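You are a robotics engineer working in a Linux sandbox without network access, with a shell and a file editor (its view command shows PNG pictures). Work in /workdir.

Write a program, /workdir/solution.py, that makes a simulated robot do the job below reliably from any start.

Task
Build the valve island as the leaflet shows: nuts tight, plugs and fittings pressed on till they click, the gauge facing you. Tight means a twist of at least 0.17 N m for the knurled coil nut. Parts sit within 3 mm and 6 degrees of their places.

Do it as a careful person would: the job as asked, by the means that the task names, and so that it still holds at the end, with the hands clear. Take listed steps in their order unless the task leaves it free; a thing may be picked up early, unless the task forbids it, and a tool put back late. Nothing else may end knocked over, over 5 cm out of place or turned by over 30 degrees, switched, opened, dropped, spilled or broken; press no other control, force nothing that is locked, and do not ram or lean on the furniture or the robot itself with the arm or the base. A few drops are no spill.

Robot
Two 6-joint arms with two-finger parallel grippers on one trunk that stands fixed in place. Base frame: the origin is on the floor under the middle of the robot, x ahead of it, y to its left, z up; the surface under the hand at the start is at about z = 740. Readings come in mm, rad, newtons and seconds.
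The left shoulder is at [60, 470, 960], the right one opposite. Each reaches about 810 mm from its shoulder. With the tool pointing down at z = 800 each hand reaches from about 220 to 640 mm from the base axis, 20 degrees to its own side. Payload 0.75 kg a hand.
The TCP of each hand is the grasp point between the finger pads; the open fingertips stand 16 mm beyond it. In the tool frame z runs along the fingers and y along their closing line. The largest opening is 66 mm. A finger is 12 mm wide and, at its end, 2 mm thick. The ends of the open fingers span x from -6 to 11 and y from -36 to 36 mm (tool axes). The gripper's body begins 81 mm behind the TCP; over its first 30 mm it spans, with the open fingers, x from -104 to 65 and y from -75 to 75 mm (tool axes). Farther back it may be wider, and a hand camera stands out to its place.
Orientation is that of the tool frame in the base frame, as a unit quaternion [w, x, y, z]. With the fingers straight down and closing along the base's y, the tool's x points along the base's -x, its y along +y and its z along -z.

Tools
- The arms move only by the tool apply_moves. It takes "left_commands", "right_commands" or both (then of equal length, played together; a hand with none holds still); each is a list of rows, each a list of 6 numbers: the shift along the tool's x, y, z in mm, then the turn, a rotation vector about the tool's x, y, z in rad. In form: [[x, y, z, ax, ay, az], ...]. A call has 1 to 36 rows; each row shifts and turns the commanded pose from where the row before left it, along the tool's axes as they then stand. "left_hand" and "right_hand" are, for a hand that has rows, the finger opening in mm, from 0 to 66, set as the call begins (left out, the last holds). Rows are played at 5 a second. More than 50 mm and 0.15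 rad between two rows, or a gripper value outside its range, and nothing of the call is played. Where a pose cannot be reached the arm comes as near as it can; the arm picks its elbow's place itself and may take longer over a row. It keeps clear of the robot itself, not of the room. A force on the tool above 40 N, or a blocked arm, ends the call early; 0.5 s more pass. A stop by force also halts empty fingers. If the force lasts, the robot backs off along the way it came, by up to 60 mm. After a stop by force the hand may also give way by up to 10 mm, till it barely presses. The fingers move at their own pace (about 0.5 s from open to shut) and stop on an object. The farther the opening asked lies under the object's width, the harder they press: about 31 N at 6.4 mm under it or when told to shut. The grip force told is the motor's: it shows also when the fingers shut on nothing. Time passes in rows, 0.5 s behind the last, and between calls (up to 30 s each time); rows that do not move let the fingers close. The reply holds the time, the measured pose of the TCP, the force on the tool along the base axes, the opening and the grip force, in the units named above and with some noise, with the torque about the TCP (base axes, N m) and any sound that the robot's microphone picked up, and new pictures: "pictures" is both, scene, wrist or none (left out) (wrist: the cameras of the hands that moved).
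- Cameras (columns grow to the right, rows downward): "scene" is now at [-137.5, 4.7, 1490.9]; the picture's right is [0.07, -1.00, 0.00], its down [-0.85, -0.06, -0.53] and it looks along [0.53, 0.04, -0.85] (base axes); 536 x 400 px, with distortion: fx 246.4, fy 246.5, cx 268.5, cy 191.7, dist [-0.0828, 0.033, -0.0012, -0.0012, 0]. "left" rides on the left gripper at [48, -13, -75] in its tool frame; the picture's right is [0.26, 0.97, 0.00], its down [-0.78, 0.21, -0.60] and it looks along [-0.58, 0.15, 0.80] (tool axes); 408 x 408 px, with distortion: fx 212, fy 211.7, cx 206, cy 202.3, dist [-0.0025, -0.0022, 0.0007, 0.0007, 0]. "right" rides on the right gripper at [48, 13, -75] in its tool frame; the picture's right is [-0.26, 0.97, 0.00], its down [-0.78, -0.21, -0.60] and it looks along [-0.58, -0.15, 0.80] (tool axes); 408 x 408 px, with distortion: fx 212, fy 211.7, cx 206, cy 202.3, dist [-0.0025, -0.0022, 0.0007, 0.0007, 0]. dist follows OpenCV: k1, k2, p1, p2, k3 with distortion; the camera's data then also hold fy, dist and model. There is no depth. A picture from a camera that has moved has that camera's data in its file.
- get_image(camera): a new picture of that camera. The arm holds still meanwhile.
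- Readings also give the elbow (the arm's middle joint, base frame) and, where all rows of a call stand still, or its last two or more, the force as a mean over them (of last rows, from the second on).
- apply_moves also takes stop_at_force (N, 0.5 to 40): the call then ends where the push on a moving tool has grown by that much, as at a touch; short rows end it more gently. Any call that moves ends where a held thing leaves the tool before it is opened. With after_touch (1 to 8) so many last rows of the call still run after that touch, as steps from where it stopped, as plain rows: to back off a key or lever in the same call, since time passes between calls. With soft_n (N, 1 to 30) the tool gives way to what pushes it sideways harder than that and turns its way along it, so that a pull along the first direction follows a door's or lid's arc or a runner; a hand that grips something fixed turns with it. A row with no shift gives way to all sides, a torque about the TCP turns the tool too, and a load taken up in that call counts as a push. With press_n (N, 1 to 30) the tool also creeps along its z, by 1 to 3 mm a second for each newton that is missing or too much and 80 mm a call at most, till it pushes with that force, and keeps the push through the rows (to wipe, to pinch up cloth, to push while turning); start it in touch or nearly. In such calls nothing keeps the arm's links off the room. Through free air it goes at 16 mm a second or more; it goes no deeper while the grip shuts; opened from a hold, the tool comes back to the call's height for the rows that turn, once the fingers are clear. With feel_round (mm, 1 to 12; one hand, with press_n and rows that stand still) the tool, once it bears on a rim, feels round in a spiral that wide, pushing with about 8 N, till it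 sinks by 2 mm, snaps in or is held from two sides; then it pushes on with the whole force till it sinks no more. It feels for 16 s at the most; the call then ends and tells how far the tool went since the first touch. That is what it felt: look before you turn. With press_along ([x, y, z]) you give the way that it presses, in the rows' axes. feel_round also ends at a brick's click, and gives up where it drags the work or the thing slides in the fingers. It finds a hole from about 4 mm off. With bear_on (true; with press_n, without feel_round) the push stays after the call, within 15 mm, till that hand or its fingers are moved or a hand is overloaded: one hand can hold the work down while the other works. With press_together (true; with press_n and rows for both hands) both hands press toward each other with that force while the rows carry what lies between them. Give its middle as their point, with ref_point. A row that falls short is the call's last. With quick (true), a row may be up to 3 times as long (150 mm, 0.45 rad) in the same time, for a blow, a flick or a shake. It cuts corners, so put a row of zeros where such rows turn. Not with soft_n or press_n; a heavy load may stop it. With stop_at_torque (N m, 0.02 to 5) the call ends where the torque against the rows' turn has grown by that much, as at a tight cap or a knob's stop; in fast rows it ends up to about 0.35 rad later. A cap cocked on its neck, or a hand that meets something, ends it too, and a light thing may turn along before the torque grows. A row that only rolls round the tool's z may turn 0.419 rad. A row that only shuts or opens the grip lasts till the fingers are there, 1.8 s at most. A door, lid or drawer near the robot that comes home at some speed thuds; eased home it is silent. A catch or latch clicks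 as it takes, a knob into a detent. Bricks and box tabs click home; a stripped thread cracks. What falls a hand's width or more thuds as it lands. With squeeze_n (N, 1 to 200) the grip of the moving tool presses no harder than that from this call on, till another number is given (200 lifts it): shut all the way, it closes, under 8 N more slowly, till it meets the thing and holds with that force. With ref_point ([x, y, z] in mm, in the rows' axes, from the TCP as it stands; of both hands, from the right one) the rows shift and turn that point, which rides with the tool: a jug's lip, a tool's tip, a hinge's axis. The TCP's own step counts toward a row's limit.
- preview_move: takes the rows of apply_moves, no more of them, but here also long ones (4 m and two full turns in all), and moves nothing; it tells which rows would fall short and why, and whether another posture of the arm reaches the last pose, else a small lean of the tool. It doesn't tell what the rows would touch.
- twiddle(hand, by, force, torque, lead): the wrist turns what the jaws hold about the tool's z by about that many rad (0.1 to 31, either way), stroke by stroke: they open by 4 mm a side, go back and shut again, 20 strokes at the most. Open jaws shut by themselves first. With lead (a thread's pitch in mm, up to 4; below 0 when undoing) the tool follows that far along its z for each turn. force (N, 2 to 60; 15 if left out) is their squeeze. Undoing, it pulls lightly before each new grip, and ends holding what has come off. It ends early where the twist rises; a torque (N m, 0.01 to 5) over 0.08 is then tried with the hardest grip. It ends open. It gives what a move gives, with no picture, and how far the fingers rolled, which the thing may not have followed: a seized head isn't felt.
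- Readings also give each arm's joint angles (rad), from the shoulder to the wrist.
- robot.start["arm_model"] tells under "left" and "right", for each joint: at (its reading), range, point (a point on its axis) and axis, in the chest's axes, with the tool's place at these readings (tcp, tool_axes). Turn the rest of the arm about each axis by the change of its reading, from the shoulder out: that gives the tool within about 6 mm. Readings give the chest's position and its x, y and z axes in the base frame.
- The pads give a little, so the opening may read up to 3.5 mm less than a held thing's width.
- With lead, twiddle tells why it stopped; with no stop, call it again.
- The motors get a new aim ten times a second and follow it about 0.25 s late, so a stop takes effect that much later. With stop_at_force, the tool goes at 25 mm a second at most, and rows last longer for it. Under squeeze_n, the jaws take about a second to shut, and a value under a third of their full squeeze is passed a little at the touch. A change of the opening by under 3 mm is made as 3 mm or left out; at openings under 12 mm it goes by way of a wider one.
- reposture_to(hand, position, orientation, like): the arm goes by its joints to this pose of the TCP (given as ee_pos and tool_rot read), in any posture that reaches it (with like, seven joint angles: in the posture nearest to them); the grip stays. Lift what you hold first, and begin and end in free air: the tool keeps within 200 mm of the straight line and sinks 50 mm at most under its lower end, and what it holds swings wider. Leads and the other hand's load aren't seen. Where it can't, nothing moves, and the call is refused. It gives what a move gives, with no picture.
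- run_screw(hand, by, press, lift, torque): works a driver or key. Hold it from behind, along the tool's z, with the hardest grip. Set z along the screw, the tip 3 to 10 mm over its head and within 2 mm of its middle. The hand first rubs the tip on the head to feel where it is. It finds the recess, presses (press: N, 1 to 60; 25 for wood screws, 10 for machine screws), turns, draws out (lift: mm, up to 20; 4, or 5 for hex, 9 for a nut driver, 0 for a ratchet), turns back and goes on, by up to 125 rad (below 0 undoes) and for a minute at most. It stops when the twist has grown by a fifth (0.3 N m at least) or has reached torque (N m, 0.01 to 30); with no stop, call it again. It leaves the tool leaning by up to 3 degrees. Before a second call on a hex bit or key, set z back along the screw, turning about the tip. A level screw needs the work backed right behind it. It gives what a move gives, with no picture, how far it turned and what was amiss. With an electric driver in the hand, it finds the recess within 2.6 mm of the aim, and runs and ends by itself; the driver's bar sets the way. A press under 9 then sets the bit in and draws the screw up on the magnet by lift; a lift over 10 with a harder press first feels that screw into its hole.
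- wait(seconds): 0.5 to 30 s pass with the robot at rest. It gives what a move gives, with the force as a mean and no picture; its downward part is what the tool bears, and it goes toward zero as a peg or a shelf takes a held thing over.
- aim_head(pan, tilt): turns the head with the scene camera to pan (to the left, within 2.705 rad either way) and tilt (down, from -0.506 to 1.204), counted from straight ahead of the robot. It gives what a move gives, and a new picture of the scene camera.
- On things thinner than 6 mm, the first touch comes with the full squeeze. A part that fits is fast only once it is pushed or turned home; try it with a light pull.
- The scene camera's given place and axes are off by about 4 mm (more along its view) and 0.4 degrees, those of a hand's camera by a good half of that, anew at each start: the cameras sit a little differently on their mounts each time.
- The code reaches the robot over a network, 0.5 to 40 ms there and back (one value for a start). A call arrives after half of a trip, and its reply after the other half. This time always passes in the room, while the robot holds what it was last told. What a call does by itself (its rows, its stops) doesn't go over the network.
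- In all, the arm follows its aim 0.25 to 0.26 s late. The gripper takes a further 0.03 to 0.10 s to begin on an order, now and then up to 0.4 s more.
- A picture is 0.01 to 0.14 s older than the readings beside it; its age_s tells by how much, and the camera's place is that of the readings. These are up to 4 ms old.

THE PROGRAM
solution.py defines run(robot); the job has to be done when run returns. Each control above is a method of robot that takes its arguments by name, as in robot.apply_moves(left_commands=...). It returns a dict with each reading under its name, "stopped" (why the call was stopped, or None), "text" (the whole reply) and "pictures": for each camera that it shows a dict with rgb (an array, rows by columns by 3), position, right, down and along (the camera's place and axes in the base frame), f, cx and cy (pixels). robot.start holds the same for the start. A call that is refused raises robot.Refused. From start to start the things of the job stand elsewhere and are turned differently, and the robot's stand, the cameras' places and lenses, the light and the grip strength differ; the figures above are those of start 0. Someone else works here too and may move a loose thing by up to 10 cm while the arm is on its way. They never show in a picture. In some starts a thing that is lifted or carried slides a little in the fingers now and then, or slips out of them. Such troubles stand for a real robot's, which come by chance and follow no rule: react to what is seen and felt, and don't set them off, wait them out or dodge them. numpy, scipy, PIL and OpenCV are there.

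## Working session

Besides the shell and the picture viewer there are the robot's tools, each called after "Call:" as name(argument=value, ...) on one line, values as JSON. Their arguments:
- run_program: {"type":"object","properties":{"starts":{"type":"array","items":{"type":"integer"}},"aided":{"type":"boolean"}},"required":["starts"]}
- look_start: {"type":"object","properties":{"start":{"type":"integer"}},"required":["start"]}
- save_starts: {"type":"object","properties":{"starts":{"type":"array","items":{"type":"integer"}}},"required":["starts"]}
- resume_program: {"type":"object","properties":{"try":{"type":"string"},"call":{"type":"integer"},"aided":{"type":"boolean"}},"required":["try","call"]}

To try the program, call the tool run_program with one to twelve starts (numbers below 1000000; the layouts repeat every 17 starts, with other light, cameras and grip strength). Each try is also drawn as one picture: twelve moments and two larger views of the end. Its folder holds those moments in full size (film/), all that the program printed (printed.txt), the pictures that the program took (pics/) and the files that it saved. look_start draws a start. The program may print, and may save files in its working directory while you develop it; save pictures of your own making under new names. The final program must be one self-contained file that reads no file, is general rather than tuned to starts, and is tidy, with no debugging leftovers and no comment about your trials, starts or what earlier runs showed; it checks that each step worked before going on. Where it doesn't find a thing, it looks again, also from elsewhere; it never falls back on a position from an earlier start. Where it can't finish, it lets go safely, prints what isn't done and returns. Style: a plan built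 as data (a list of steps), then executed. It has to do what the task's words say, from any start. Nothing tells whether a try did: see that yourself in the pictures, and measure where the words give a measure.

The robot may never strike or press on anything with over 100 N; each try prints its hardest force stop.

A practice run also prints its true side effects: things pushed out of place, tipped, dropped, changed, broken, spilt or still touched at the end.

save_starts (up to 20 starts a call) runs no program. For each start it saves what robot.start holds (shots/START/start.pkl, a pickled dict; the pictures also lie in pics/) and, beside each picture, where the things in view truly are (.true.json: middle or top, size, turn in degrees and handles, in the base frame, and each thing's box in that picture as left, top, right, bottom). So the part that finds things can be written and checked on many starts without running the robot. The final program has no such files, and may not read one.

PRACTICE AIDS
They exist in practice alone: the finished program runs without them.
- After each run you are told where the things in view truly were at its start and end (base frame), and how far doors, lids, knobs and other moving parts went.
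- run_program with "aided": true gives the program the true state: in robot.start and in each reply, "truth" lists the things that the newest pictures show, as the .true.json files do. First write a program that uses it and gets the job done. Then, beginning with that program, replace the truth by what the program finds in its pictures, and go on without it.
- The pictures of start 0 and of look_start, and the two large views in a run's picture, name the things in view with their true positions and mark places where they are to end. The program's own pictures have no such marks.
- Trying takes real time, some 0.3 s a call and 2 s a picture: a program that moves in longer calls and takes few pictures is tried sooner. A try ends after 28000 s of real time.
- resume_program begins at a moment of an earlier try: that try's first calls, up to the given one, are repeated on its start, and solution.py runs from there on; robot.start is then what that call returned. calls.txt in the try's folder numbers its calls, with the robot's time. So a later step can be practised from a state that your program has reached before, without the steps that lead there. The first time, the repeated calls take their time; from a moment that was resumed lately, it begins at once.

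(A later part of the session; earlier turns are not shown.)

```bash
cd /workdir && cat src/e_bench.py src/f_plan.py
```

```text
# ---------------------------------------------------------------- what stands where

class Thing:
    def __init__(self, kind, pose):
        self.kind, self.shape, self.pose = kind, SHAPES[kind], pose

    @property
    def body(self):
        return self.shape, self.pose

    @property
    def middle(self):
        return apply(self.pose, middle_of(self.kind))

    def spun(self, *angles):
        """Its pose, turned about the vertical through its bulk by each angle."""
        bulk = apply(self.pose, self.shape[0].centre) if self.kind == "plug" else self.middle
        return [about(frame(bulk), turn(Z, angle), self.pose) for angle in angles]


def disk(radius):
    return cv2.getStructuringElement(cv2.MORPH_ELLIPSE, (2 * radius + 1,) * 2)


class Bench:
    """The island as far as it is built, the loose things, and the parts of the table seen to be bare."""

    CORNER, CELLS = np.array([100, -650]), np.array([800, 1300])  # a map of the table in millimetres
    STRANGER = 45  # the height allowed for whatever is not known

    def __init__(self, pose, wanted):
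        self.pose, self.fitted = pose, {}
        self.things, self.missing, self.last_seen = [], list(wanted), {}
        self.bare = np.zeros(self.CELLS, np.uint8)
        self.claim((self.island, pose))

    @staticmethod
    def find_manifold(view):
        """The manifold's pose in a picture of the head's camera, or None."""
        shape, level = SHAPES["manifold"], shift(560, 0, TABLE + DECK)
        starts = sweep(view, shape, [level @ turn(Z, a) for a in range(-30, 31, 6)], grid(150, 210, 7), keep=6)
        best = max((fit(view, shape, pose, (10, 10, 0.1, 0.05, 0.05, 5), reaches=(3, 2, 2, 2)) for pose in starts),
                   key=lambda seen: seen.count, default=Fit(level))
        note("manifold", best.share, best.count, best.pose[:3, 3], heading(best.pose))
        return best.pose if best.share > 0.6 else None

    @property
    def island(self):
        return SHAPES["manifold"] + [solid for _, solids in self.fitted.values() for solid in solids]

    def bodies(self, but=None):
        return [(self.island, self.pose)] + [thing.body for thing in self.things if thing is not but]

    def of_kind(self, *kinds):
        return [thing for thing in self.things if thing.kind in kinds]

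    def build_in(self, name, kind, place):
        self.fitted[name] = place, [solid.moved(place) for solid in SHAPES[kind]]

    @contextlib.contextmanager
    def without(self, name):
        """The island as it would be without one of its parts."""
        whole = self.fitted
        self.fitted = {other: entry for other, entry in whole.items() if other != name}
        try:
            yield
        finally:
            self.fitted = whole

    def lose(self, thing):
        """Take a thing as missing; with the block go the fittings in it."""
        if thing in self.things:
            note("lost", thing.kind)
            self.things.remove(thing)
            self.missing.append(thing.kind)
            self.last_seen[thing.kind] = [np.r_[thing.middle[:2], TABLE + 15]]
        if thing.kind == "block":
            for fitting in self.of_kind(*FITTINGS):
                self.lose(fitting)

    def within_work(self, points):
        local = apply(inv(self.pose), points)
        return (np.abs(local[..., 0] + 90) < 290) & (np.abs(local[..., 1]) < 460)

    # -- the map

    def outlines(self, bodies):
        """The top height and the outline on the map of each solid, the lowest first."""
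        pieces = [apply(pose, solid.corners) for shape, pose in bodies for solid in shape]
        return [(p[:, 2].max() - TABLE, cv2.convexHull(np.int32((p[:, :2] - self.CORNER).round()[:, ::-1])))
                for p in sorted(pieces, key=lambda p: p[:, 2].max())]

    def claim(self, body):
        """The table under and around a known thing holds no stranger."""
        for _, outline in self.outlines([body]):
            cv2.fillConvexPoly(self.bare, outline, 1)
            cv2.polylines(self.bare, [outline], True, 1, 36)

    def heights(self, but=None):
        """How high things stand on each cell. What is unknown behind the island may be a tall stand."""
        solid = cv2.morphologyEx(cv2.morphologyEx(self.bare, cv2.MORPH_CLOSE, disk(5)), cv2.MORPH_OPEN, disk(8))
        unknown = cv2.distanceTransform(1 - solid, cv2.DIST_L2, 3)
        behind = np.arange(self.CELLS[0])[:, None] + self.CORNER[0] > self.pose[0, 3] + 50
        heights = np.uint8(np.where(unknown > 0, np.minimum(self.STRANGER + 1.5 * unknown * behind, 255), 0))
        for height, outline in self.outlines(self.bodies(but)):
            cv2.fillConvexPoly(heights, outline, int(np.clip(round(height), 0, 255)))
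        return heights

    # -- looking

    def take_in(self, view):
        """Balance a picture's colours on the mat, and note where the table shows bare."""
        pixels = view.lattice(6).reshape(-1, 2)
        table = self.within_work(view.onto(pixels, TABLE))
        table &= cast(self.bodies() + view.hiding, view.pose[:3, 3], view.rays(pixels))[1] < 0
        view.balance(pixels[table] if table.sum() > 30 else pixels)
        plain = cv2.erode(cv2.medianBlur(np.uint8(view.plain & ~view.covered(view.hiding)), 5), disk(1))
        cells = np.stack(np.mgrid[1:self.CELLS[0]:4, 1:self.CELLS[1]:4], -1) + self.CORNER
        pixels = view.project(np.dstack([cells, np.full(cells.shape[:2], TABLE)]))
        self.bare |= np.kron(view.sample(pixels, plain) & view.inside(pixels), np.ones((4, 4), np.uint8))

    def blotches(self, view, kind, known):
        """Points above the table where the picture shows, on the mat, a patch of the kind's colour and size."""
        mask = np.uint8(resembles(view.tones, SHAPES[kind][0].colour) & ~known)
        mask = cv2.morphologyEx(cv2.morphologyEx(mask, cv2.MORPH_CLOSE, disk(1)), cv2.MORPH_OPEN, np.ones((2, 2)))
        count, labels, stats, centres = cv2.connectedComponentsWithStats(mask)
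        if count < 2:
            return []
        points = view.onto(centres[1:], TABLE + 15)
        depth = (points - view.pose[:3, 3]) @ view.pose[:3, 2]
        size = stats[1:, 4] * (depth / view.focal[0]) ** 2 / np.sort(np.ptp(corners_of(kind), axis=0))[1:].prod()
        good = []
        for i in np.flatnonzero((size > 0.2) & (size < 3.5) & self.within_work(points)):
            close = cv2.dilate(np.uint8(labels == i + 1), disk(2))
            around = (cv2.dilate(close, disk(4)) > close) & ~known
            if view.plain[around].sum() > 0.35 * around.sum():
                good.append(i)
        return [points[i] for i in sorted(good, key=lambda i: abs(math.log(size[i])))]

    def match(self, view, kind, poses, moves, but=None):
        """The thing of a kind that fits best at or near any of the poses, and its merit from 0 to 1."""
        shape, others = SHAPES[kind], self.bodies(but) + view.hiding

        def rated(pose):
            seen = fit(view, shape, pose, (4, 4, 1.2, 0.7, 0.7, 8), others, (5, 3, 2, 2),
                       pivot=frame(apply(pose, middle_of(kind))))
            alike, shown, area = likeness(view, shape, seen.pose, others)
            merit = seen.share * min(alike + 0.25, 1) * min(shown + 0.35, 1) * min(seen.count / 25, 1)
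            evidence = (seen.share * alike) ** 2 * (seen.count * area) ** 0.5 * (1 if slant(pose) < 30 else 0.9)
            return evidence, Thing(kind, seen.pose), merit

        fits = [rated(pose) for pose in sweep(view, shape, poses, moves, others, keep=min(2 + len(poses) // 15, 8))]
        _, thing, merit = max(fits, key=lambda entry: entry[0], default=(0, None, 0.0))
        if merit > 0.3 and not KINDS[kind].round:
            for pose in thing.spun(*((90, 180, 270) if kind == "plug" else (180,))):
                fits += map(rated, sweep(view, shape, [pose], grid(4, 4, 1), others, keep=1))
            _, thing, merit = max(fits, key=lambda entry: entry[0])
        note("  match", kind, round(merit, 2), thing and (thing.pose[:3, 3], round(heading(thing.pose)), round(slant(thing.pose))))
        return thing, merit

    def guesses(self, view, kind, known, tumbled):
        """Groups of poses at which a thing of this kind may stand, each with the shifts to try."""
        if kind in FITTINGS:
            for block, hole in itertools.product(self.of_kind("block"), BLOCK_HOLES):
                place = block.pose @ shift(*hole)
                if all(gap(place, other.pose)[0] > 10 for other in self.of_kind(*FITTINGS)):
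                    yield [place @ turn(Z, a) for a in ([0] if KINDS[kind].round else (0, 90, 180, 270))], grid(3, 3, 1.5)
            if not tumbled:
                return
        for x, y, _ in self.blotches(view, kind, known)[:5]:
            if kind == "block":
                yield [shift(x, y, TABLE) @ turn(Z, a) for a in range(-90, 90, 6)], grid(30, 30, 3)
            else:
                yield [shift(x, y, TABLE) @ turn(Z, a) @ resting(kind, up)
                       for up in (KINDS[kind].rests if tumbled else [Z])
                       for a in ([0] if KINDS[kind].round and up[2] else range(0, 360, 12))], grid(14, 14, 2)

    def search(self, views, tumbled=False):
        """Look for what is missing in pictures that were taken in; doubtful finds are taken last."""
        doubtful = []
        for view in views:
            known = view.covered(self.bodies() + view.hiding) if self.missing else None
            for kind in sorted(set(self.missing), key=lambda name: (name != "block", name)):
                for poses, moves in self.guesses(view, kind, known, tumbled):
                    thing, merit = self.match(view, kind, poses, moves)
                    if merit > 0.75:
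                        self.adopt(thing)
                    elif merit > 0.5:
                        doubtful.append((merit, thing))
                    if kind not in self.missing:
                        break
        for _, thing in sorted(doubtful, key=lambda entry: -entry[0]):
            self.adopt(thing)

    def adopt(self, thing):
        if thing.kind in self.missing and all(norm(other.middle - thing.middle) > 16 for other in self.things):
            self.things.append(thing)
            self.missing.remove(thing.kind)
            self.claim(thing.body)


# ---------------------------------------------------------------- choosing grasps and ways

PLAYS = 9.0, 6.5, 4.0  # how much wider than a part the fingers open, as there is room
HOVER = 38.0  # the height over a grasp from which the hand looks at the part
REGRASP = 9.0  # the cost of setting a part down and taking it anew
DOWN = frame(rotation=np.diag([-1.0, 1, -1]))


def leaning(azimuth, lean, roll):
    """The tool pointing down, leaning toward an azimuth, rolled about its fingers (degrees)."""
    return turn(Z, azimuth) @ turn(Y, -lean) @ DOWN @ turn(Z, roll)


@functools.lru_cache(maxsize=None)
def hand_points(opening):
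    """Points on the hand in the tool frame, and the grade of the margin that each needs."""
    points = []
    for side, share in itertools.product((1, -1), (0, 0.06, 0.12, 0.18, 0.25, 0.32, 0.42, 0.54, 0.68, 0.84, 1)):
        xs, ys = np.linspace(-1.5 - 23.1 * share, 8.4 + 14.6 * share, 3), np.linspace(6 * share, 1.7 + 27 * share, 3)
        points += [(xs[i], side * (opening / 2 + ys[j]), 16.2 - 66.2 * share, 1 + (share > 0.3))
                   for i, j in ((0, 0), (2, 0), (0, 2), (2, 2), (1, 2), (0, 1), (2, 1))[:7 if share > 0.3 else 5]]
    points += itertools.product((-22, 27), np.outer((1, -1), opening / 2 + np.array([7, 16, 26])).flat, (-56, -68), [2])
    points += itertools.product((-40, 0, 40), np.linspace(-75, 75, 9), [-81], [3])
    points += itertools.product((-40, 40), np.linspace(-75, 75, 9), [-111], [3])
    points += itertools.product([65], (-32, -11, 11, 32), (-78, -111), [3])
    points += itertools.product((-104, -83, -62), (-22, 0, 22), (-98, -135), [3])
    points += itertools.product((-45, 45), (-30, 0, 30), (-155, -200), [3])
    points = np.array(points, np.float32)
    return points[:, :3], points[:, 3].astype(int)


class Terrain:
    """The heights on the table, widened by margins of six grades."""

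    SIDEWAYS, UPWARD = (0, 1, 2, 4, 8, 16), np.array([0, 0.5, 1.5, 3.5, 7, 14], np.float32)

    def __init__(self, heights):
        self.heights, maps = heights, [heights]
        for more in np.diff(self.SIDEWAYS, prepend=0):
            maps.append(cv2.dilate(maps[-1], disk(more)))
        self.maps = np.array(maps[1:]).reshape(len(self.SIDEWAYS), -1)

    def room(self, tools, points, *gradings):
        """For each grading of the points and each tool pose: the least height left over."""
        x, y, z = np.float32(tools[:, :3]).transpose(1, 0, 2) @ np.float32(np.c_[points, np.ones(len(points))].T)
        i, j = (np.clip(v - corner + 0.5, 0, size - 1).astype(np.int32)
                for v, corner, size in zip((x, y), Bench.CORNER.tolist(), Bench.CELLS.tolist()))
        cells = i * int(Bench.CELLS[1]) + j
        return [(z - TABLE - self.maps[grades, cells] - self.UPWARD[grades]).min(1) for grades in gradings]

    def crowding(self, tools, width):
        """A cost for each tool pose round a part of this width that grows as the hand comes near things."""
        points, grades = hand_points(width + PLAYS[0])
        cost = np.zeros(len(tools))
        for first in range(0, len(tools), 1000):
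            rooms = self.room(tools[first:first + 1000], points, grades, grades + 1, grades + 2)
            cost[first:first + 1000] = (4, 3, 1) @ (np.array(rooms) < 0)
        tight = np.flatnonzero(cost > 7)
        points, grades = hand_points(width + PLAYS[-1])
        spare, bare = self.room(tools[tight], points, grades, grades - 1)
        cost[tight] += np.where(bare < 0, np.inf, 25 * (spare < 0))
        return cost

    def opening(self, tool, width):
        """How far the fingers can open round a part."""
        return width + next((play for play in PLAYS if self.room(tool[None], *hand_points(width + play))[0] > 0), PLAYS[-1])

    def way(self, arm, goal, points):
        """Joint angles from where the arm is to a goal, in the lowest arc that keeps the points clear."""
        start = arm.joints

        def arc(rise, count):
            u = np.arange(1, count + 1)[:, None] / count
            return start + ease(u) * (goal - start) - rise * np.sin(np.pi * u) * np.eye(6)[1]

        for rise in (0, 0.03, 0.06, 0.1, 0.15, 0.22, 0.3):
            tools = np.array([arm.true_pose(q) for q in (start, *arc(rise, 50))])
            tips = tools[:, :2, :3] @ PAD + tools[:, :2, 3]
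            away = np.minimum(*(norm(tips - tips[end]) + 40 * norm(tools[:, :2, 1] - tools[end, :2, 1]) for end in (0, -1)))
            rooms = self.room(tools, points, *(np.full(len(points), grade) for grade in (2, 3, 4, 5)))
            if all((room[away > 2 * margin] > 0).all() for room, margin in zip(rooms, self.SIDEWAYS[2:])):
                break
        return arc(rise, int(np.abs(goal - start).max() / 0.11 + 30 * rise) + 5)

    def vantage(self, arms, point, distance, tilt, azimuth=0, rolls=(0, 180)):
        """An arm and a tool pose from which the camera sees a point beyond the fingertips."""
        best = np.inf, None, None
        for arm in arms:
            tools = np.array([leaning(*angles) for angles in itertools.product(range(-90, 91, 10), range(0, 61, 5), rolls)])
            sights = tools[:, :3, :3] @ unit(arm.told_mount[:3, 2] + 0.8 * Z)
            tools[:, :3, 3] = point - distance * sights - tools[:, :3, :3] @ arm.told_mount[:3, 3]
            wanted = (turn(Z, azimuth) @ turn(Y, -tilt))[:3, :3] @ -Z
            cost = arm.strain(tools) + self.crowding(shift(z=-20) @ tools, 60) + 15 * norm(sights - wanted) ** 2
            if cost.min() < best[0]:
                best = cost.min(), arm, tools[cost.argmin()]
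        if best[1] is None:
            raise Trouble("there is no place to look from")
        return best[1:]

    def stroke(self, arms, pivot, width):
        """For turning a nut about an upright pivot: the arm, the tool pose at azimuth zero, and the
        azimuths of the longest stroke that is free."""
        azimuths, best = np.arange(130, -131, -4), (0, None, None, None)
        turns = np.array([pivot @ turn(Z, a) for a in azimuths])
        for arm, lean, roll in itertools.product(arms, range(20, 58, 3), (0, 180)):
            grasp = leaning(0, lean, roll) @ frame(-PAD)
            cost = (np.maximum(arm.strain(turns @ grasp), arm.strain(shift(z=30) @ turns @ grasp))
                    + self.crowding(turns @ grasp, width))
            for first, count in itertools.product(range(len(azimuths)), range(6, 27, 2)):
                run = cost[first:first + count]
                worth = len(run) / (8 + run.max() + roll / 90)
                if worth > best[0]:
                    best = worth, arm, grasp, azimuths[first:first + count]
        if best[1] is None:
            raise Trouble("there is no room to turn the nut")
        return best[1], best[2], np.linspace(best[3][0], best[3][-1], len(best[3]) // 2 + 1)


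@functools.lru_cache(maxsize=None)
def grasps_of(kind):
    """All tool poses that grip a kind, in its frame; for each the part's width and the drawback."""
    found = []
    for (point, axis, width, drawback), side in itertools.product(KINDS[kind].grips, (1, -1)):
        ahead = np.cross(X, axis) if abs(axis[0]) < 0.01 else Z
        level = frame(point, np.array([np.cross(side * axis, ahead), side * axis, ahead]).T)
        for grasp in (level @ turn(Y, angle) @ frame(-PAD) for angle in range(0, 360, 4)):
            hand = apply(grasp, hand_points(width + PLAYS[0])[0])
            if not any((solid.normals @ hand.T < solid.offsets[:, None] + 1).all(0).any() for solid in SHAPES[kind]):
                found.append((grasp, width, drawback))
    return [np.array(column) for column in zip(*found)]


def squeezed(kind, held, grasp):
    """A part's pose in the tool frame once the fingers have closed on it: square to them, and with
    the point of the grip midway between them."""
    axis = held[:3, :3] @ (grasp[:3, 1] if SHAPES[kind][0].barrel else grasp[:3, 1].round())
    swing = np.cross(axis, Y)
    held = about(frame(PAD), frame(rotation=rot(unit(swing) * math.asin(norm(swing)))), held)
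    return shift(y=-apply(held @ grasp, PAD)[1]) @ held


def same_as(kind, pose):
    """The poses that a thing cannot be told from."""
    return np.array([pose @ turn(Z, a) for a in (range(0, 360, 10) if KINDS[kind].round else [0])])


# One carry: the arm, the part's pose as it is taken, the tool's pose on it, its width there, the
# pose to which it goes, and whether that is its seat.
Carry = namedtuple("Carry", "cost arm start grasp width goal home")


class Route:
    """The cheapest way to bring a thing to its seat: in one carry, or by way of the table."""

    def __init__(self, bench, arms, thing, seat):
        self.arms, self.thing, self.kind = arms, thing, KINDS[thing.kind]
        self.terrain, self.seats = Terrain(bench.heights(but=thing)), same_as(thing.kind, seat)

    def cost(self, arm, grasps, widths, poses, lift=HOVER):
        """For each grasp (rows) and each pose of the part (columns): the cost of holding it so."""
        askew, steep = (grasps[:, :3, axis] @ poses[:, 2, :3].T for axis in (1, 2))
        pairs = np.nonzero((np.abs(askew) < 0.48) & (steep < -0.35))
        tools = poses[pairs[1]] @ grasps[pairs[0]]
        value = np.maximum(arm.strain(tools), arm.strain(shift(z=lift) @ tools))
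        value += 12 * askew[pairs] ** 2 + 1.5 * (1 + steep[pairs])
        for width in np.unique(widths):
            some = np.isfinite(value) & (widths[pairs[0]] == width)
            value[some] += self.terrain.crowding(tools[some], width)
        cost = np.full(steep.shape, np.inf)
        cost[pairs] = value
        return cost

    def seating(self, arm, grasps, widths):
        """The cost of each grasp at each seat; a nut needs room for its first turn."""
        cost = self.cost(arm, grasps, widths, self.seats, self.kind.mouth + 28)
        return 1.5 * (np.maximum(cost, np.roll(cost, 4, axis=1)) if self.kind.joint == "thread" else cost)

    def spots(self):
        """Poses on bare table between the arms at which the part can be set down, and their drawbacks."""
        room = cv2.distanceTransform(np.uint8(self.terrain.heights == 0), cv2.DIST_L2, 3)
        needed = np.ptp(corners_of(self.thing.kind), axis=0).max() / 2 + 12
        places = np.int32(grid(120, 200, 10)[:, :2] + (410, 0))
        free = room[tuple((places - Bench.CORNER).T)]
        chosen = []
        for i in np.argsort(norm((places - (420, 0)) * (0.6, 1)) - 2 * np.minimum(free, needed + 25)):
            if free[i] > needed and len(chosen) < 10 and all(norm(places[i] - places[k]) > 35 for k in chosen):
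                chosen.append(i)
        if not chosen:
            raise Trouble("there is no free place on the table")
        rests = list(zip(self.kind.rests, [0] + [2] * 5))[:1 if slant(self.thing.pose) < 30 else None]
        if self.thing.kind in FITTINGS:
            rests.append((Z, 3 * LAST_RESORT))  # on its stem, from which it tips over
        spots = [(shift(*places[i], TABLE) @ turn(Z, a) @ resting(self.thing.kind, up),
                  max(needed + 25 - free[i], 0) / 12 + drawback)
                 for i in chosen for a in range(0, 360, 15) for up, drawback in rests]
        return [np.array(column) for column in zip(*spots)]

    def remaining(self):
        """For each spot, the cost of getting on from there to the seat."""
        every, (spots, awkward) = grasps_of(self.thing.kind), self.spots
        grasps, widths, drawbacks = (column[every[2] < LAST_RESORT] for column in every)
        table = np.vstack([self.cost(arm, grasps, widths, spots) for arm in self.arms])
        onward = direct = np.concatenate([self.seating(arm, grasps, widths).min(1) for arm in self.arms])
        for _ in range(5):
            remaining = (table + (onward + np.tile(drawbacks, 2))[:, None]).min(0) + REGRASP + awkward
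            onward = np.minimum(direct, (table + remaining).min(1))
        return remaining

    def offer(self, arm, starts, grasps, widths, spent, home):
        """The best carry with any of these grasps, to the seat or to the table."""
        goals = self.seats if home else self.spots[0]
        rows = np.flatnonzero(np.isfinite(spent))
        if not len(rows):
            return Carry(np.inf, arm, None, None, None, None, home)
        if home:
            cost = self.seating(arm, grasps[rows], widths[rows])
        else:
            cost = self.cost(arm, grasps[rows], widths[rows], goals) + np.minimum(self.remaining, 100)
        cost += spent[rows, None]
        row, column = np.unravel_index(cost.argmin(), cost.shape)
        return Carry(cost[row, column], arm, starts[rows[row]], grasps[rows[row]], widths[rows[row]], goals[column], home)

    def first_carry(self, home):
        """The best carry that starts from where the thing lies."""
        (grasps, widths, drawbacks), starts = grasps_of(self.thing.kind), same_as(self.thing.kind, self.thing.pose)
        offers = []
        for arm in self.arms:
            taking = self.cost(arm, grasps, widths, starts)
            offers.append(self.offer(arm, starts[taking.argmin(1)], grasps, widths, taking.min(1) + drawbacks, home))
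        return min(offers, key=lambda carry: carry.cost)

    def allows(self, arm, grasp, width, pose):
        return np.isfinite(self.cost(arm, grasp[None], np.array([width]), pose[None], 10)).all()

    def carry_on(self, arm, held, width, home):
        """The best end of a carry for a part that sits in the fingers at this pose."""
        return self.offer(arm, [None], inv(held)[None], np.array([width]), np.zeros(1), home)


def choose_carry(routes):
    """The route, among those of parts of one kind, that starts best, and its first carry."""
    offers = [(route.first_carry(True), route) for route in routes]
    if min(carry.cost for carry, _ in offers) > REGRASP + 5:
        for route in sorted(routes, key=lambda route: route.thing.pose[0, 3]):
            offers.append((route.first_carry(False), route))
            if np.isfinite(offers[-1][0].cost):
                break
    carry, route = min(offers, key=lambda offer: offer[0].cost)
    if carry.cost > 100:
        raise Trouble(f"no hand can bring the {route.thing.kind} to its place")
    return route, carry
```

```bash
cd /workdir && cat src/g_skills.py
```

```text
# ---------------------------------------------------------------- the work

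# Looks at the start, for the left arm (mirrored for the right): a point in the manifold's frame,
# the distance, the tilt from the vertical, and the roll of the hand.
SURVEY = [((0, 30, 0), 270, 42, 0), ((0, 30, 0), 200, 55, 0), ((0, 50, 0), 230, 28, 180),
          ((30, 250, -15), 280, 22, 180), ((-150, 190, -15), 280, 18, 180)]
# Push (N) and rocking (degrees), one after the other for as long as a part sticks.
EASING = [(0, 1), (1, 2), (2, 2.5), (3, 3), (4, 3), (5, 3), (6, 3), (8, 3)]
GENTLE = [(0, 1), (2, 1.5), (3, 1.5), (4, 2), (6, 2), (8, 2)]
PRESSING = [(8, 1), (11, 1), (14, 1), (17, 0.7), (20, 0.7), (23, 0.5), (26, 0.5)]
PITCH, NUT_WIDTH, NUT_GRIP = 1.25, 25.0, 8.5
TIGHT = 0.2  # N m, a little more than the job asks for
ATTEMPTS = 8


class Worker:
    """Carries out steps with one arm at a time, while the other is parked."""

    def __init__(self, robot):
        self.link = Link(robot)
        self.arms = [Arm(self.link, name) for name in ("left", "right")]
        self.arm = self.bench = self.route = None
        self.load = self.held = self.width = None  # the thing in the fingers, its pose there, its width

    # -- getting about

    def travel(self, arm, goal, opening=None):
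        """Go over the things on the table to a pose or to joint angles."""
        if self.arm not in (None, arm):
            self.park()
        self.arm = arm
        arm.anchor()
        arm.forget_local_error()
        points = hand_points(round(arm.opening if opening is None else opening))[0]
        if self.load:
            points = np.vstack([points, apply(self.held, corners_of(self.load.kind))])
        heights = self.bench.heights(but=self.load) if self.bench else np.zeros(Bench.CELLS, np.uint8)
        arm.follow(Terrain(heights).way(arm, goal if goal.ndim == 1 else arm.solve(goal), points), opening=opening)

    def park(self):
        if self.arm:
            self.travel(self.arm, np.r_[Arm.PARKED[:5], np.clip(self.arm.joints[5], -2, 2)])
            self.arm = None

    def rise(self, height):
        """Go straight up, as far as the arm reaches."""
        poses = np.array([shift(z=z) @ self.arm.pose for z in np.linspace(0, height, math.ceil(height / 9) + 1)[1:]])
        reachable = self.arm.inverse(frame(-self.arm.errors[9:12]) @ poses)[:, 2] > 0.4
        self.arm.follow([self.arm.solve(pose) for pose in poses[reachable]] or [self.arm.aim])

    # -- looking

    def register(self, view, others=(), wide=False):
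        """Correct the arm's calibration by where the island shows. Returns whether it was seen."""
        arm, island, pose = self.arm, self.bench.island, self.bench.pose
        others = [*view.hiding, *others, *(thing.body for thing in self.bench.things if thing is not self.load)]
        pivot = frame(apply(view.pose, (0, 0, 130)))
        if wide:
            starts = sweep(view, island, [about(pivot, turn(Z, a), pose) for a in (-6, -3, 0, 3, 6)], grid(30, 30, 2.5), others)
            seen = max((fit(view, island, start, (10, 10, 10, 4, 4, 4), others, (8, 6, 4, 3, 2, 2), pivot, pose)
                        for start in starts), key=lambda seen: seen.count, default=Fit(pose))
        else:
            seen = fit(view, island, pose, (3, 3, 3, 1.5, 1.5, 1.5), others, (7, 5, 4, 3, 2, 2), pivot)
        note("  register", wide, round(seen.share, 2), seen.count, twist(inv(pivot) @ seen.pose @ inv(pose) @ pivot) * DEG)
        if seen.share < 0.55 or seen.count < 60:
            return False
        q, in_camera = arm.joints, inv(view.pose) @ seen.pose
        arm.forget_local_error()
        arm.learn(lambda e: twist(inv(pivot) @ arm.true_pose(q, e) @ arm.mount(e) @ in_camera @ inv(pose) @ pivot),
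                  seen.information / 4)
        view.pose, view.hiding = arm.pose @ arm.mount(), [arm.fingers()]
        return True

    def align(self, view, others=()):
        if not (self.register(view, others) or self.register(view, others, wide=True)):
            raise Trouble("the island does not show")

    def look(self, arms, point, *viewpoint, **options):
        """A picture of a point, taken with the camera of the best placed arm."""
        self.travel(*Terrain(self.bench.heights()).vantage(arms, point, *viewpoint, **options), opening=66)
        return self.arm.view()

    def overview(self):
        """A picture of the head's camera with the arms out of the way."""
        self.park()
        view = View(self.link.picture("scene"))
        self.bench.take_in(view)
        return view

    def survey(self, wanted):
        """Find the manifold, calibrate the arms on it, and find the loose parts."""
        for arm in self.arms:
            if not arm.calibrate_mount(arm.view(self.link.robot.start["pictures"][arm.name])):
                arm.calibrate_mount(arm.view())
        for arm in self.arms:
            self.travel(arm, Arm.PARKED)
        self.arm = None
        for pan, tilt in ((0, 1.0), (-0.2, 0.9), (0.2, 0.9), (0, 0.7)):
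            overview = View(self.link.call("aim_head", pan=pan, tilt=tilt)["pictures"]["scene"])
            pose = Bench.find_manifold(overview)
            if pose is not None:
                break
        else:
            raise Trouble("the manifold is not to be seen")
        self.bench, views = Bench(pose, wanted), [overview]
        self.bench.take_in(overview)
        for arm in self.arms:
            known = False
            for (x, y, z), distance, tilt, roll in SURVEY:
                view = self.look([arm], apply(pose, (x, -arm.side * y, z)), distance, tilt, 15 * arm.side, [roll])
                known |= self.register(view, wide=not known) or (y < 100 and self.register(view, wide=True))
                self.bench.take_in(view)
                views.append(view)
        self.bench.search(sorted(views, key=lambda view: (view is overview, view.pose[2, 2])))
        note("survey: missing", self.bench.missing)

    def look_for(self, kind):
        """Search for a missing part: in an overview, and from several sides wherever that hints at it."""
        bench = self.bench
        for tilt, azimuth in ((20, 0), (35, 50), (35, -50)):
            overview = self.overview()
            known = overview.covered(bench.bodies())
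            hints = bench.blotches(overview, kind, known)[:4]
            if kind in FITTINGS:
                hints = ([block.middle for block in bench.of_kind("block")] or bench.blotches(overview, "block", known)[:2]) + hints
            for hint in hints + bench.last_seen.get(kind, []):
                with contextlib.suppress(Trouble):
                    view = self.look(self.arms, hint, 210, tilt, azimuth)
                    self.register(view)
                    bench.take_in(view)
                    bench.search([view], tumbled=True)
                if bench.of_kind(kind):
                    return
        raise Trouble(f"no {kind} is to be seen")

    def review(self, thing):
        """Look closely at a loose thing, and notice what else has gone from its place."""
        bench, view = self.bench, self.arm.view()
        bench.take_in(view)
        upright_round = KINDS[thing.kind].round and abs(thing.pose[2, 2]) > 0.7
        found, merit = bench.match(view, thing.kind, thing.spun(*((0,) if upright_round else (-10, 0, 10))),
                                   grid(12, 12, 1.5), but=thing)
        gone = [] if merit > 0.55 else [thing, *(bench.of_kind("block") if thing.kind in FITTINGS else ())]
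        for other in bench.things:
            alike, shown, _ = likeness(view, *other.body, bench.bodies(but=other) + view.hiding)
            if other is not thing and shown > 0.6 and alike < 0.12:
                gone.append(other)
        for other in gone:
            bench.lose(other)
        if gone:
            bench.search([view], tumbled=slant(thing.pose) > 30)
        if thing not in bench.things:
            raise Trouble(f"the {thing.kind} is not where it was")
        thing.pose = found.pose

    def check_hold(self, view):
        """Measure how the load sits in the fingers, where it may have slid or swung."""
        arm, shape = self.arm, self.load.shape
        others, pivot, pose = view.hiding + self.bench.bodies(but=self.load), arm.pose @ frame(PAD), arm.pose @ self.held

        def fitted(start):
            return fit(view, shape, start, (2, 1, 2, 3, 5, 3), others, (8, 6, 4, 3, 2, 2), pivot)

        seen = fitted(pose)
        if seen.share < 0.72:
            swings = [about(pivot, turn(Y, angle), pose) for angle in range(-45, 46, 5)]
            starts = sweep(view, shape, swings, grid(15, 0, 1.5, 15) @ pivot[:3, :3].T, others)
            rival = max(map(fitted, starts), key=lambda other: other.share, default=seen)
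            seen = rival if rival.share > seen.share + 0.1 and rival.count > 0.7 * seen.count else seen
        note("  hold", round(seen.share, 2), seen.count, twist(inv(pivot) @ seen.pose @ inv(pose) @ pivot) * DEG)
        if seen.share < 0.4:
            raise Trouble(f"the {self.load.kind} does not sit right in the fingers")
        self.held = inv(arm.pose) @ seen.pose

    def sight(self):
        """Measure the load and the island in one picture."""
        view = self.arm.view()
        self.check_hold(view)
        self.align(view, [(self.load.shape, self.arm.pose @ self.held)])

    def inspect(self, step, expected, search=0.0):
        """How a part sits on the island, as an offset from its seat, or None if it does not show
        there. It is looked for at an expected height, and up to so far above and below."""
        view, shape, seat = self.arm.view(), SHAPES[step.kind], self.seat(step)
        pose = seat @ shift(z=expected)
        with self.bench.without(step.name):
            self.align(view, [(shape, pose)])
            others = view.hiding + self.bench.bodies()
            starts = [pose] + (sweep(view, shape, [pose], grid(0, 0, 1, search), others) if search else [])
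            seen = max((fit(view, shape, start, (1, 1, 3, 1.5, 1.5, 4), others, (5, 4, 3, 2, 2)) for start in starts),
                       key=lambda seen: seen.count)
        note("  inspect", step.name, round(seen.share, 2), seen.count, twist(inv(seat) @ seen.pose) * DEG)
        return inv(seat) @ seen.pose if seen.share > 0.5 else None

    # -- taking and leaving

    def take(self, kind, seat, thing=None):
        """Pick up the given thing, or whichever of a kind is best placed."""
        bench = self.bench
        if not bench.of_kind(kind):
            self.look_for(kind)
        things = [thing] if thing in bench.things else bench.of_kind(kind)
        route, carry = choose_carry([Route(bench, self.arms, other, seat) for other in things])
        thing = route.thing
        for _ in range(3):
            arm, thing.pose = carry.arm, carry.start
            note("take", kind, arm.name, round(carry.cost, 1), thing.pose[:3, 3], apply(carry.grasp, PAD), carry.home)
            tool = thing.pose @ carry.grasp
            self.travel(arm, shift(z=HOVER) @ tool, carry.width + PLAYS[0])
            self.review(thing)
            distance, angle = gap(tool, thing.pose @ carry.grasp)
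            if distance < 15 and angle < 15 and route.allows(arm, carry.grasp, carry.width, thing.pose):
                break
            route, carry = choose_carry([Route(bench, self.arms, thing, seat)])
        else:
            raise Trouble(f"no steady grasp is found for the {kind}")
        self.route = route
        self.grasp(thing, carry)

    def grasp(self, thing, carry):
        arm, tool = self.arm, thing.pose @ carry.grasp
        opening = self.route.terrain.opening(tool, carry.width)
        above = shift(z=max(apply(thing.pose, corners_of(thing.kind))[:, 2].max() - apply(tool, PAD)[2], 8) + 9) @ tool
        arm.go(above, 6, opening=opening)
        miss, trim = apply(arm.pose, PAD) - apply(above, PAD), np.zeros(3)
        for _ in range(2):
            trim -= 0.7 * miss * (1, 1, 0.5)
            arm.go(frame(trim) @ tool, 5)
            miss = apply(arm.pose, PAD) - apply(tool, PAD)
            note("  miss", miss, opening)
            if norm(miss) < 2 or miss[2] > 6:
                break
        if miss[2] > 4:
            self.bench.lose(thing)
            raise Trouble(f"the fingers do not get round the {thing.kind}")
        arm.grip(0)
        note("  shut", arm.opening, arm.read("gripper_force"))
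        if not 0.68 * carry.width < arm.opening < carry.width + 3:
            self.bench.lose(thing)
            arm.grip(max(opening, arm.opening + 4))
            raise Trouble(f"the fingers have missed the {thing.kind}")
        self.load, self.width = thing, arm.opening
        self.held = squeezed(thing.kind, inv(arm.pose) @ thing.pose, carry.grasp)
        self.rise(24)

    def let_go(self):
        """Stop pushing, open the fingers as far as there is room, and withdraw them."""
        arm, thing = self.arm, self.load
        thing.pose = arm.pose @ self.held
        opening = Terrain(self.bench.heights(but=thing)).opening(arm.pose, round(self.width) + 1)
        arm.follow([arm.joints] * 2)
        self.load = None
        arm.grip(opening)
        self.rise(HOVER + 4)

    def put_down(self):
        """Set the load on the table, where it is best placed for what follows."""
        arm, thing = self.arm, self.load
        carry = self.route.carry_on(arm, self.held, round(self.width), home=False)
        if not np.isfinite(carry.cost):
            raise Trouble(f"there is no place to set the {thing.kind} down")
        note("put down", thing.kind, carry.goal[:3, 3], round(carry.cost, 1))
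        self.travel(arm, shift(z=22) @ carry.goal @ inv(self.held))
        with contextlib.suppress(Trouble):
            self.check_hold(arm.view())
        arm.go(shift(z=5) @ carry.goal @ inv(self.held), 6)
        arm.go(carry.goal @ inv(self.held), 2, push=2.5)
        landed = frame((*((arm.pose @ self.held)[:2, 3]), carry.goal[2, 3]), carry.goal[:3, :3])
        note("  landed", twist(inv(carry.goal) @ arm.pose @ self.held) * DEG)
        self.let_go()
        thing.pose = landed

    # -- putting parts on

    def seat(self, step):
        return self.bench.pose @ (self.bench.fitted[step.base][0] if step.base else np.eye(4)) @ step.place

    def over(self, seat):
        """Where the load's foot is, from its seat."""
        return (inv(seat) @ self.arm.pose @ self.held)[:3, 3]

    def rock(self, seat, trim, heights, angle, push=0.0, phase=0.0):
        """Move the load through some heights over its seat while it circles about its foot."""
        path, count = [], len(heights)
        for number, height in enumerate(heights, 1):
            lean, round_ = math.radians(angle) * min(1, number / 2, (count - number) / 2), 0.8 * number + phase
            wobble = rot(lean * np.array([math.cos(round_), math.sin(round_), 0.4 * math.sin(1.7 * round_)]))
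            path.append(self.arm.solve(seat @ frame((*trim, height), wobble) @ inv(self.held)))
        self.arm.follow(path, push)

    def clicked(self):
        """Whether the step's part has snapped in, and not popped out again."""
        return re.findall("snap|pop", " ".join(["pop", *self.link.sounds]))[-1] == "snap"

    def lower(self, seat, trim, floor, efforts):
        """Bring the load down to a height over its seat, or till it clicks. Returns whether it got there."""
        mouth, stuck, rounds = KINDS[self.load.kind].mouth, 0, 0
        aim = self.over(seat)[2]
        while (height := self.over(seat)[2]) > floor and not self.clicked():
            if stuck == len(efforts):
                return False
            if height > mouth - 1.5:
                trim -= 0.4 * self.over(seat)[:2]
            push, angle = efforts[stuck]
            start, aim, rounds = aim, max(aim - 5, height - (2 if stuck else 6), -2), rounds + 1
            self.rock(seat, trim, np.linspace(start, aim, 2 if height > mouth + 6 else 11)[1:], angle, push, 2 * rounds)
            stuck = stuck + 1 if height - self.over(seat)[2] < 1 else 0
            note("   low", self.over(seat), trim, stuck, push, self.arm.read("ft_force"), self.arm.opening, self.link.sounds)
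        return True

    def withdraw(self, seat):
        """Lift the load off its post or out of its port."""
        height, clear = self.over(seat)[2], KINDS[self.load.kind].mouth + 10
        if height < clear:
            self.rock(seat, self.over(seat)[:2], np.linspace(height, clear, int((clear - height) / 2) + 4)[1:], 1.2)

    def insert(self):
        """Bring the load home. Returns False if, as it sits in the fingers, that cannot be done."""
        arm, kind, width = self.arm, KINDS[self.load.kind], round(self.width)
        carry = self.route.carry_on(arm, self.held, width, home=True)
        if not np.isfinite(carry.cost):
            return False
        seat = carry.goal
        self.travel(arm, shift(z=kind.mouth + 28) @ seat @ inv(self.held))
        for attempt in range(4):
            self.sight()
            if not self.route.allows(arm, inv(self.held), width, seat):
                return False
            if attempt == 0:
                arm.go(shift(z=kind.mouth + 10) @ seat @ inv(self.held), 6)
            elif getattr(self, kind.joint)(seat, np.zeros(2)):
                return True
            else:
                self.withdraw(seat)
        raise Trouble(f"the {self.load.kind} does not go on")

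    def slide(self, seat, trim):
        for _ in range(3):
            if not self.lower(seat, trim, 0.8, EASING) and self.over(seat)[2] > 3:
                return False
            self.sight()
            if self.over(seat)[2] < 1.8:
                return True
        return False

    def thread(self, seat, trim):
        """Set a nut on its post and give it its first turn."""
        mouth = KINDS["nut"].mouth
        if not self.lower(seat, trim, mouth - 2.4, GENTLE[:4]) and self.over(seat)[2] > mouth - 1.5:
            return False
        place = shift(*self.over(seat) - (0, 0, 1))
        self.arm.follow([self.arm.solve(seat @ place @ turn(Z, -a) @ inv(self.held)) for a in range(0, 41, 5)], push=3)
        return True

    def snap(self, seat, trim):
        self.lower(seat, trim, 3.0, GENTLE)
        if not self.clicked() and self.over(seat)[2] < 5:
            self.lower(seat, trim, -4, PRESSING)
        return self.clicked()

    def confirm(self, step, search=0.0):
        """Check a part on the island by eye, in doubt from a second side as well. If it is home, it
        belongs to the island from now on."""
        kind, seat = KINDS[step.kind], self.seat(step)
        threaded = kind.joint == "thread"
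        highest = {"slide": 2.0, "thread": kind.mouth - 1.4, "snap": 3.5 if self.clicked() else -np.inf}[kind.joint]
        loose = None
        for side in range(2):
            if side:
                self.travel(*Terrain(self.bench.heights()).vantage([self.arm], apply(seat, middle_of(step.kind)), 170, 45), 66)
            offset = self.inspect(step, kind.mouth - 3 if threaded else search, max(search, 4))
            if offset is None:
                continue
            spin = 0 if kind.round else heading(offset)
            if norm(offset[:2, 3]) < 2.5 and offset[2, 3] < highest and slant(offset) < 5 and abs(spin) < 5:
                place = shift(z=offset[2, 3] * threaded) @ turn(Z, spin * (step.kind == "coil"))
                self.bench.build_in(step.name, step.kind, inv(self.bench.pose) @ seat @ place)
                self.bench.missing.remove(step.kind)
                return True
            loose = Thing(step.kind, seat @ offset)
        if loose:
            self.bench.adopt(loose)
        return False

    # -- the steps

    def fit(self, step):
        """Fetch a part, by way of the table if need be, and put it on."""
        thing = None
        for _ in range(6):
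            if not self.load:
                self.take(step.kind, self.seat(step), thing)
            thing = self.load
            if self.insert():
                break
            self.put_down()
        else:
            raise Trouble(f"no grasp brings the {step.name} home")
        self.let_go()
        self.bench.lose(thing)
        if not self.confirm(step):
            raise Trouble(f"the {step.name} is not home")

    def nut_height(self, step, expected):
        """Measure how far a nut stands above its seat. One that is off its thread is to be fitted anew."""
        bench, offset = self.bench, self.inspect(step, expected, 3)
        if offset is None or norm(offset[:2, 3]) > 3 or offset[2, 3] > KINDS["nut"].mouth - 1:
            self.rise(25)
            del bench.fitted[step.name]
            bench.missing.append(step.kind)
            if not self.confirm(step, 6):
                raise Trouble(f"the {step.name} is not on its thread")
            raise Trouble(f"the {step.name} is hard to see")
        bench.build_in(step.name, step.kind, inv(bench.pose) @ self.seat(step) @ shift(z=max(offset[2, 3], 0)))
        return offset[2, 3]

    def tighten(self, step):
        """Turn a nut down stroke by stroke, till it sits on its coil and twice meets the twist asked for."""
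        if step.name not in self.bench.fitted:
            self.fit(step)
        seat, opening = self.seat(step), NUT_WIDTH + PLAYS[0]
        height = (inv(seat) @ self.bench.pose @ self.bench.fitted[step.name][0])[2, 3]
        with self.bench.without(step.name):
            terrain = Terrain(self.bench.heights())
        arm, grasp, azimuths = terrain.stroke(self.arms, frame(apply(seat, (0, 0, NUT_GRIP))), NUT_WIDTH)
        sink = PITCH * np.ptp(azimuths) / 360
        note("tighten", arm.name, azimuths[[0, -1]], slant(grasp))

        def at(azimuth, lift=0.0):
            return frame(apply(seat, (0, 0, NUT_GRIP + max(height, 0) + lift))) @ turn(Z, azimuth) @ grasp

        def stroke():
            """Grip, turn, open and go back. Returns whether the twist ended the turn."""
            arm.grip(0)
            if not NUT_WIDTH - 6 < arm.opening < NUT_WIDTH + 1:
                arm.grip(opening)
                raise Trouble(f"the fingers have missed the {step.name}")
            free = arm.follow([arm.solve(at(a)) for a in azimuths[1:]], stop_at_torque=TIGHT)
            reached = azimuths[np.argmin([gap(arm.pose, at(a))[1] for a in azimuths])]
            note("   stroke", round(height, 2), free, reached, arm.opening)
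            if not free:
                arm.grip(opening)
                arm.anchor()
            arm.follow([arm.aim] * 2 + [arm.solve(at(a)) for a in azimuths[::-1] if a >= reached], opening=opening)
            return not free

        self.travel(arm, at(azimuths[0], 25), opening)
        height = self.nut_height(step, height)
        arm.go(at(azimuths[0]), 5)
        firm = idle = 0
        while firm < 2:
            before, count = height, 0
            while count < 5 and firm < 2:
                firm, count = firm + 1 if stroke() else 0, count + 1
                height -= sink * (not firm)
            arm.anchor()
            height = self.nut_height(step, max(height, 0))
            idle = idle + 1 if before - height < 0.3 * count * sink else 0
            if idle > 1 and firm < 2:
                raise Trouble(f"the {step.name} does not get tight")
        if height > 1.2:
            raise Trouble(f"the {step.name} binds before it is down")
        self.bench.build_in(step.name, step.kind, inv(self.bench.pose) @ seat)
        self.rise(25)

    def recover(self, step):
        """After a mishap: get the hand free and empty. Returns whether the part turns out to be home."""
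        arm, thing, seat = self.arm, self.load, self.seat(step)
        if arm is None:
            return False
        at_seat = thing and norm(self.over(seat)[:2]) < 12 and self.over(seat)[2] < KINDS[thing.kind].mouth + 35
        if thing and arm.opening > self.width - 3:
            if at_seat:
                self.withdraw(seat)
            self.rise(15)
            self.put_down()
            return False
        if thing:
            thing.pose, self.load = arm.pose @ self.held, None
            self.bench.lose(thing)
            arm.grip(self.width + PLAYS[1])
        elif step.action == "tighten":
            arm.grip(max(arm.opening, NUT_WIDTH + PLAYS[0]))
        self.rise(HOVER)
        return at_seat and self.confirm(step, KINDS[thing.kind].mouth / 2)

    def carry_out(self, step):
        """Do a step, and after each mishap do it again."""
        self.link.sounds.clear()
        for attempt in range(ATTEMPTS):
            note("STEP", step.action, step.name, attempt)
            try:
                return getattr(self, step.action)(step)
            except Trouble as trouble:
                note("TROUBLE", trouble)
                last = trouble
            for _ in range(3):
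                with contextlib.suppress(Trouble):
                    if self.recover(step) and step.action == "fit":
                        return None
                    break
        raise Trouble(f"{step.action} {step.name}: {last}")

    def retire(self):
        """Leave whatever is still held on what lies under it, and take the hands clear."""
        with contextlib.suppress(Trouble):
            if self.load:
                depth = apply(self.arm.pose @ self.held, corners_of(self.load.kind))[:, 2].min() - TABLE
                with contextlib.suppress(Trouble):
                    self.arm.go(shift(z=-depth) @ self.arm.pose, 4, stop_at_force=10)
                self.let_go()
            self.park()
```

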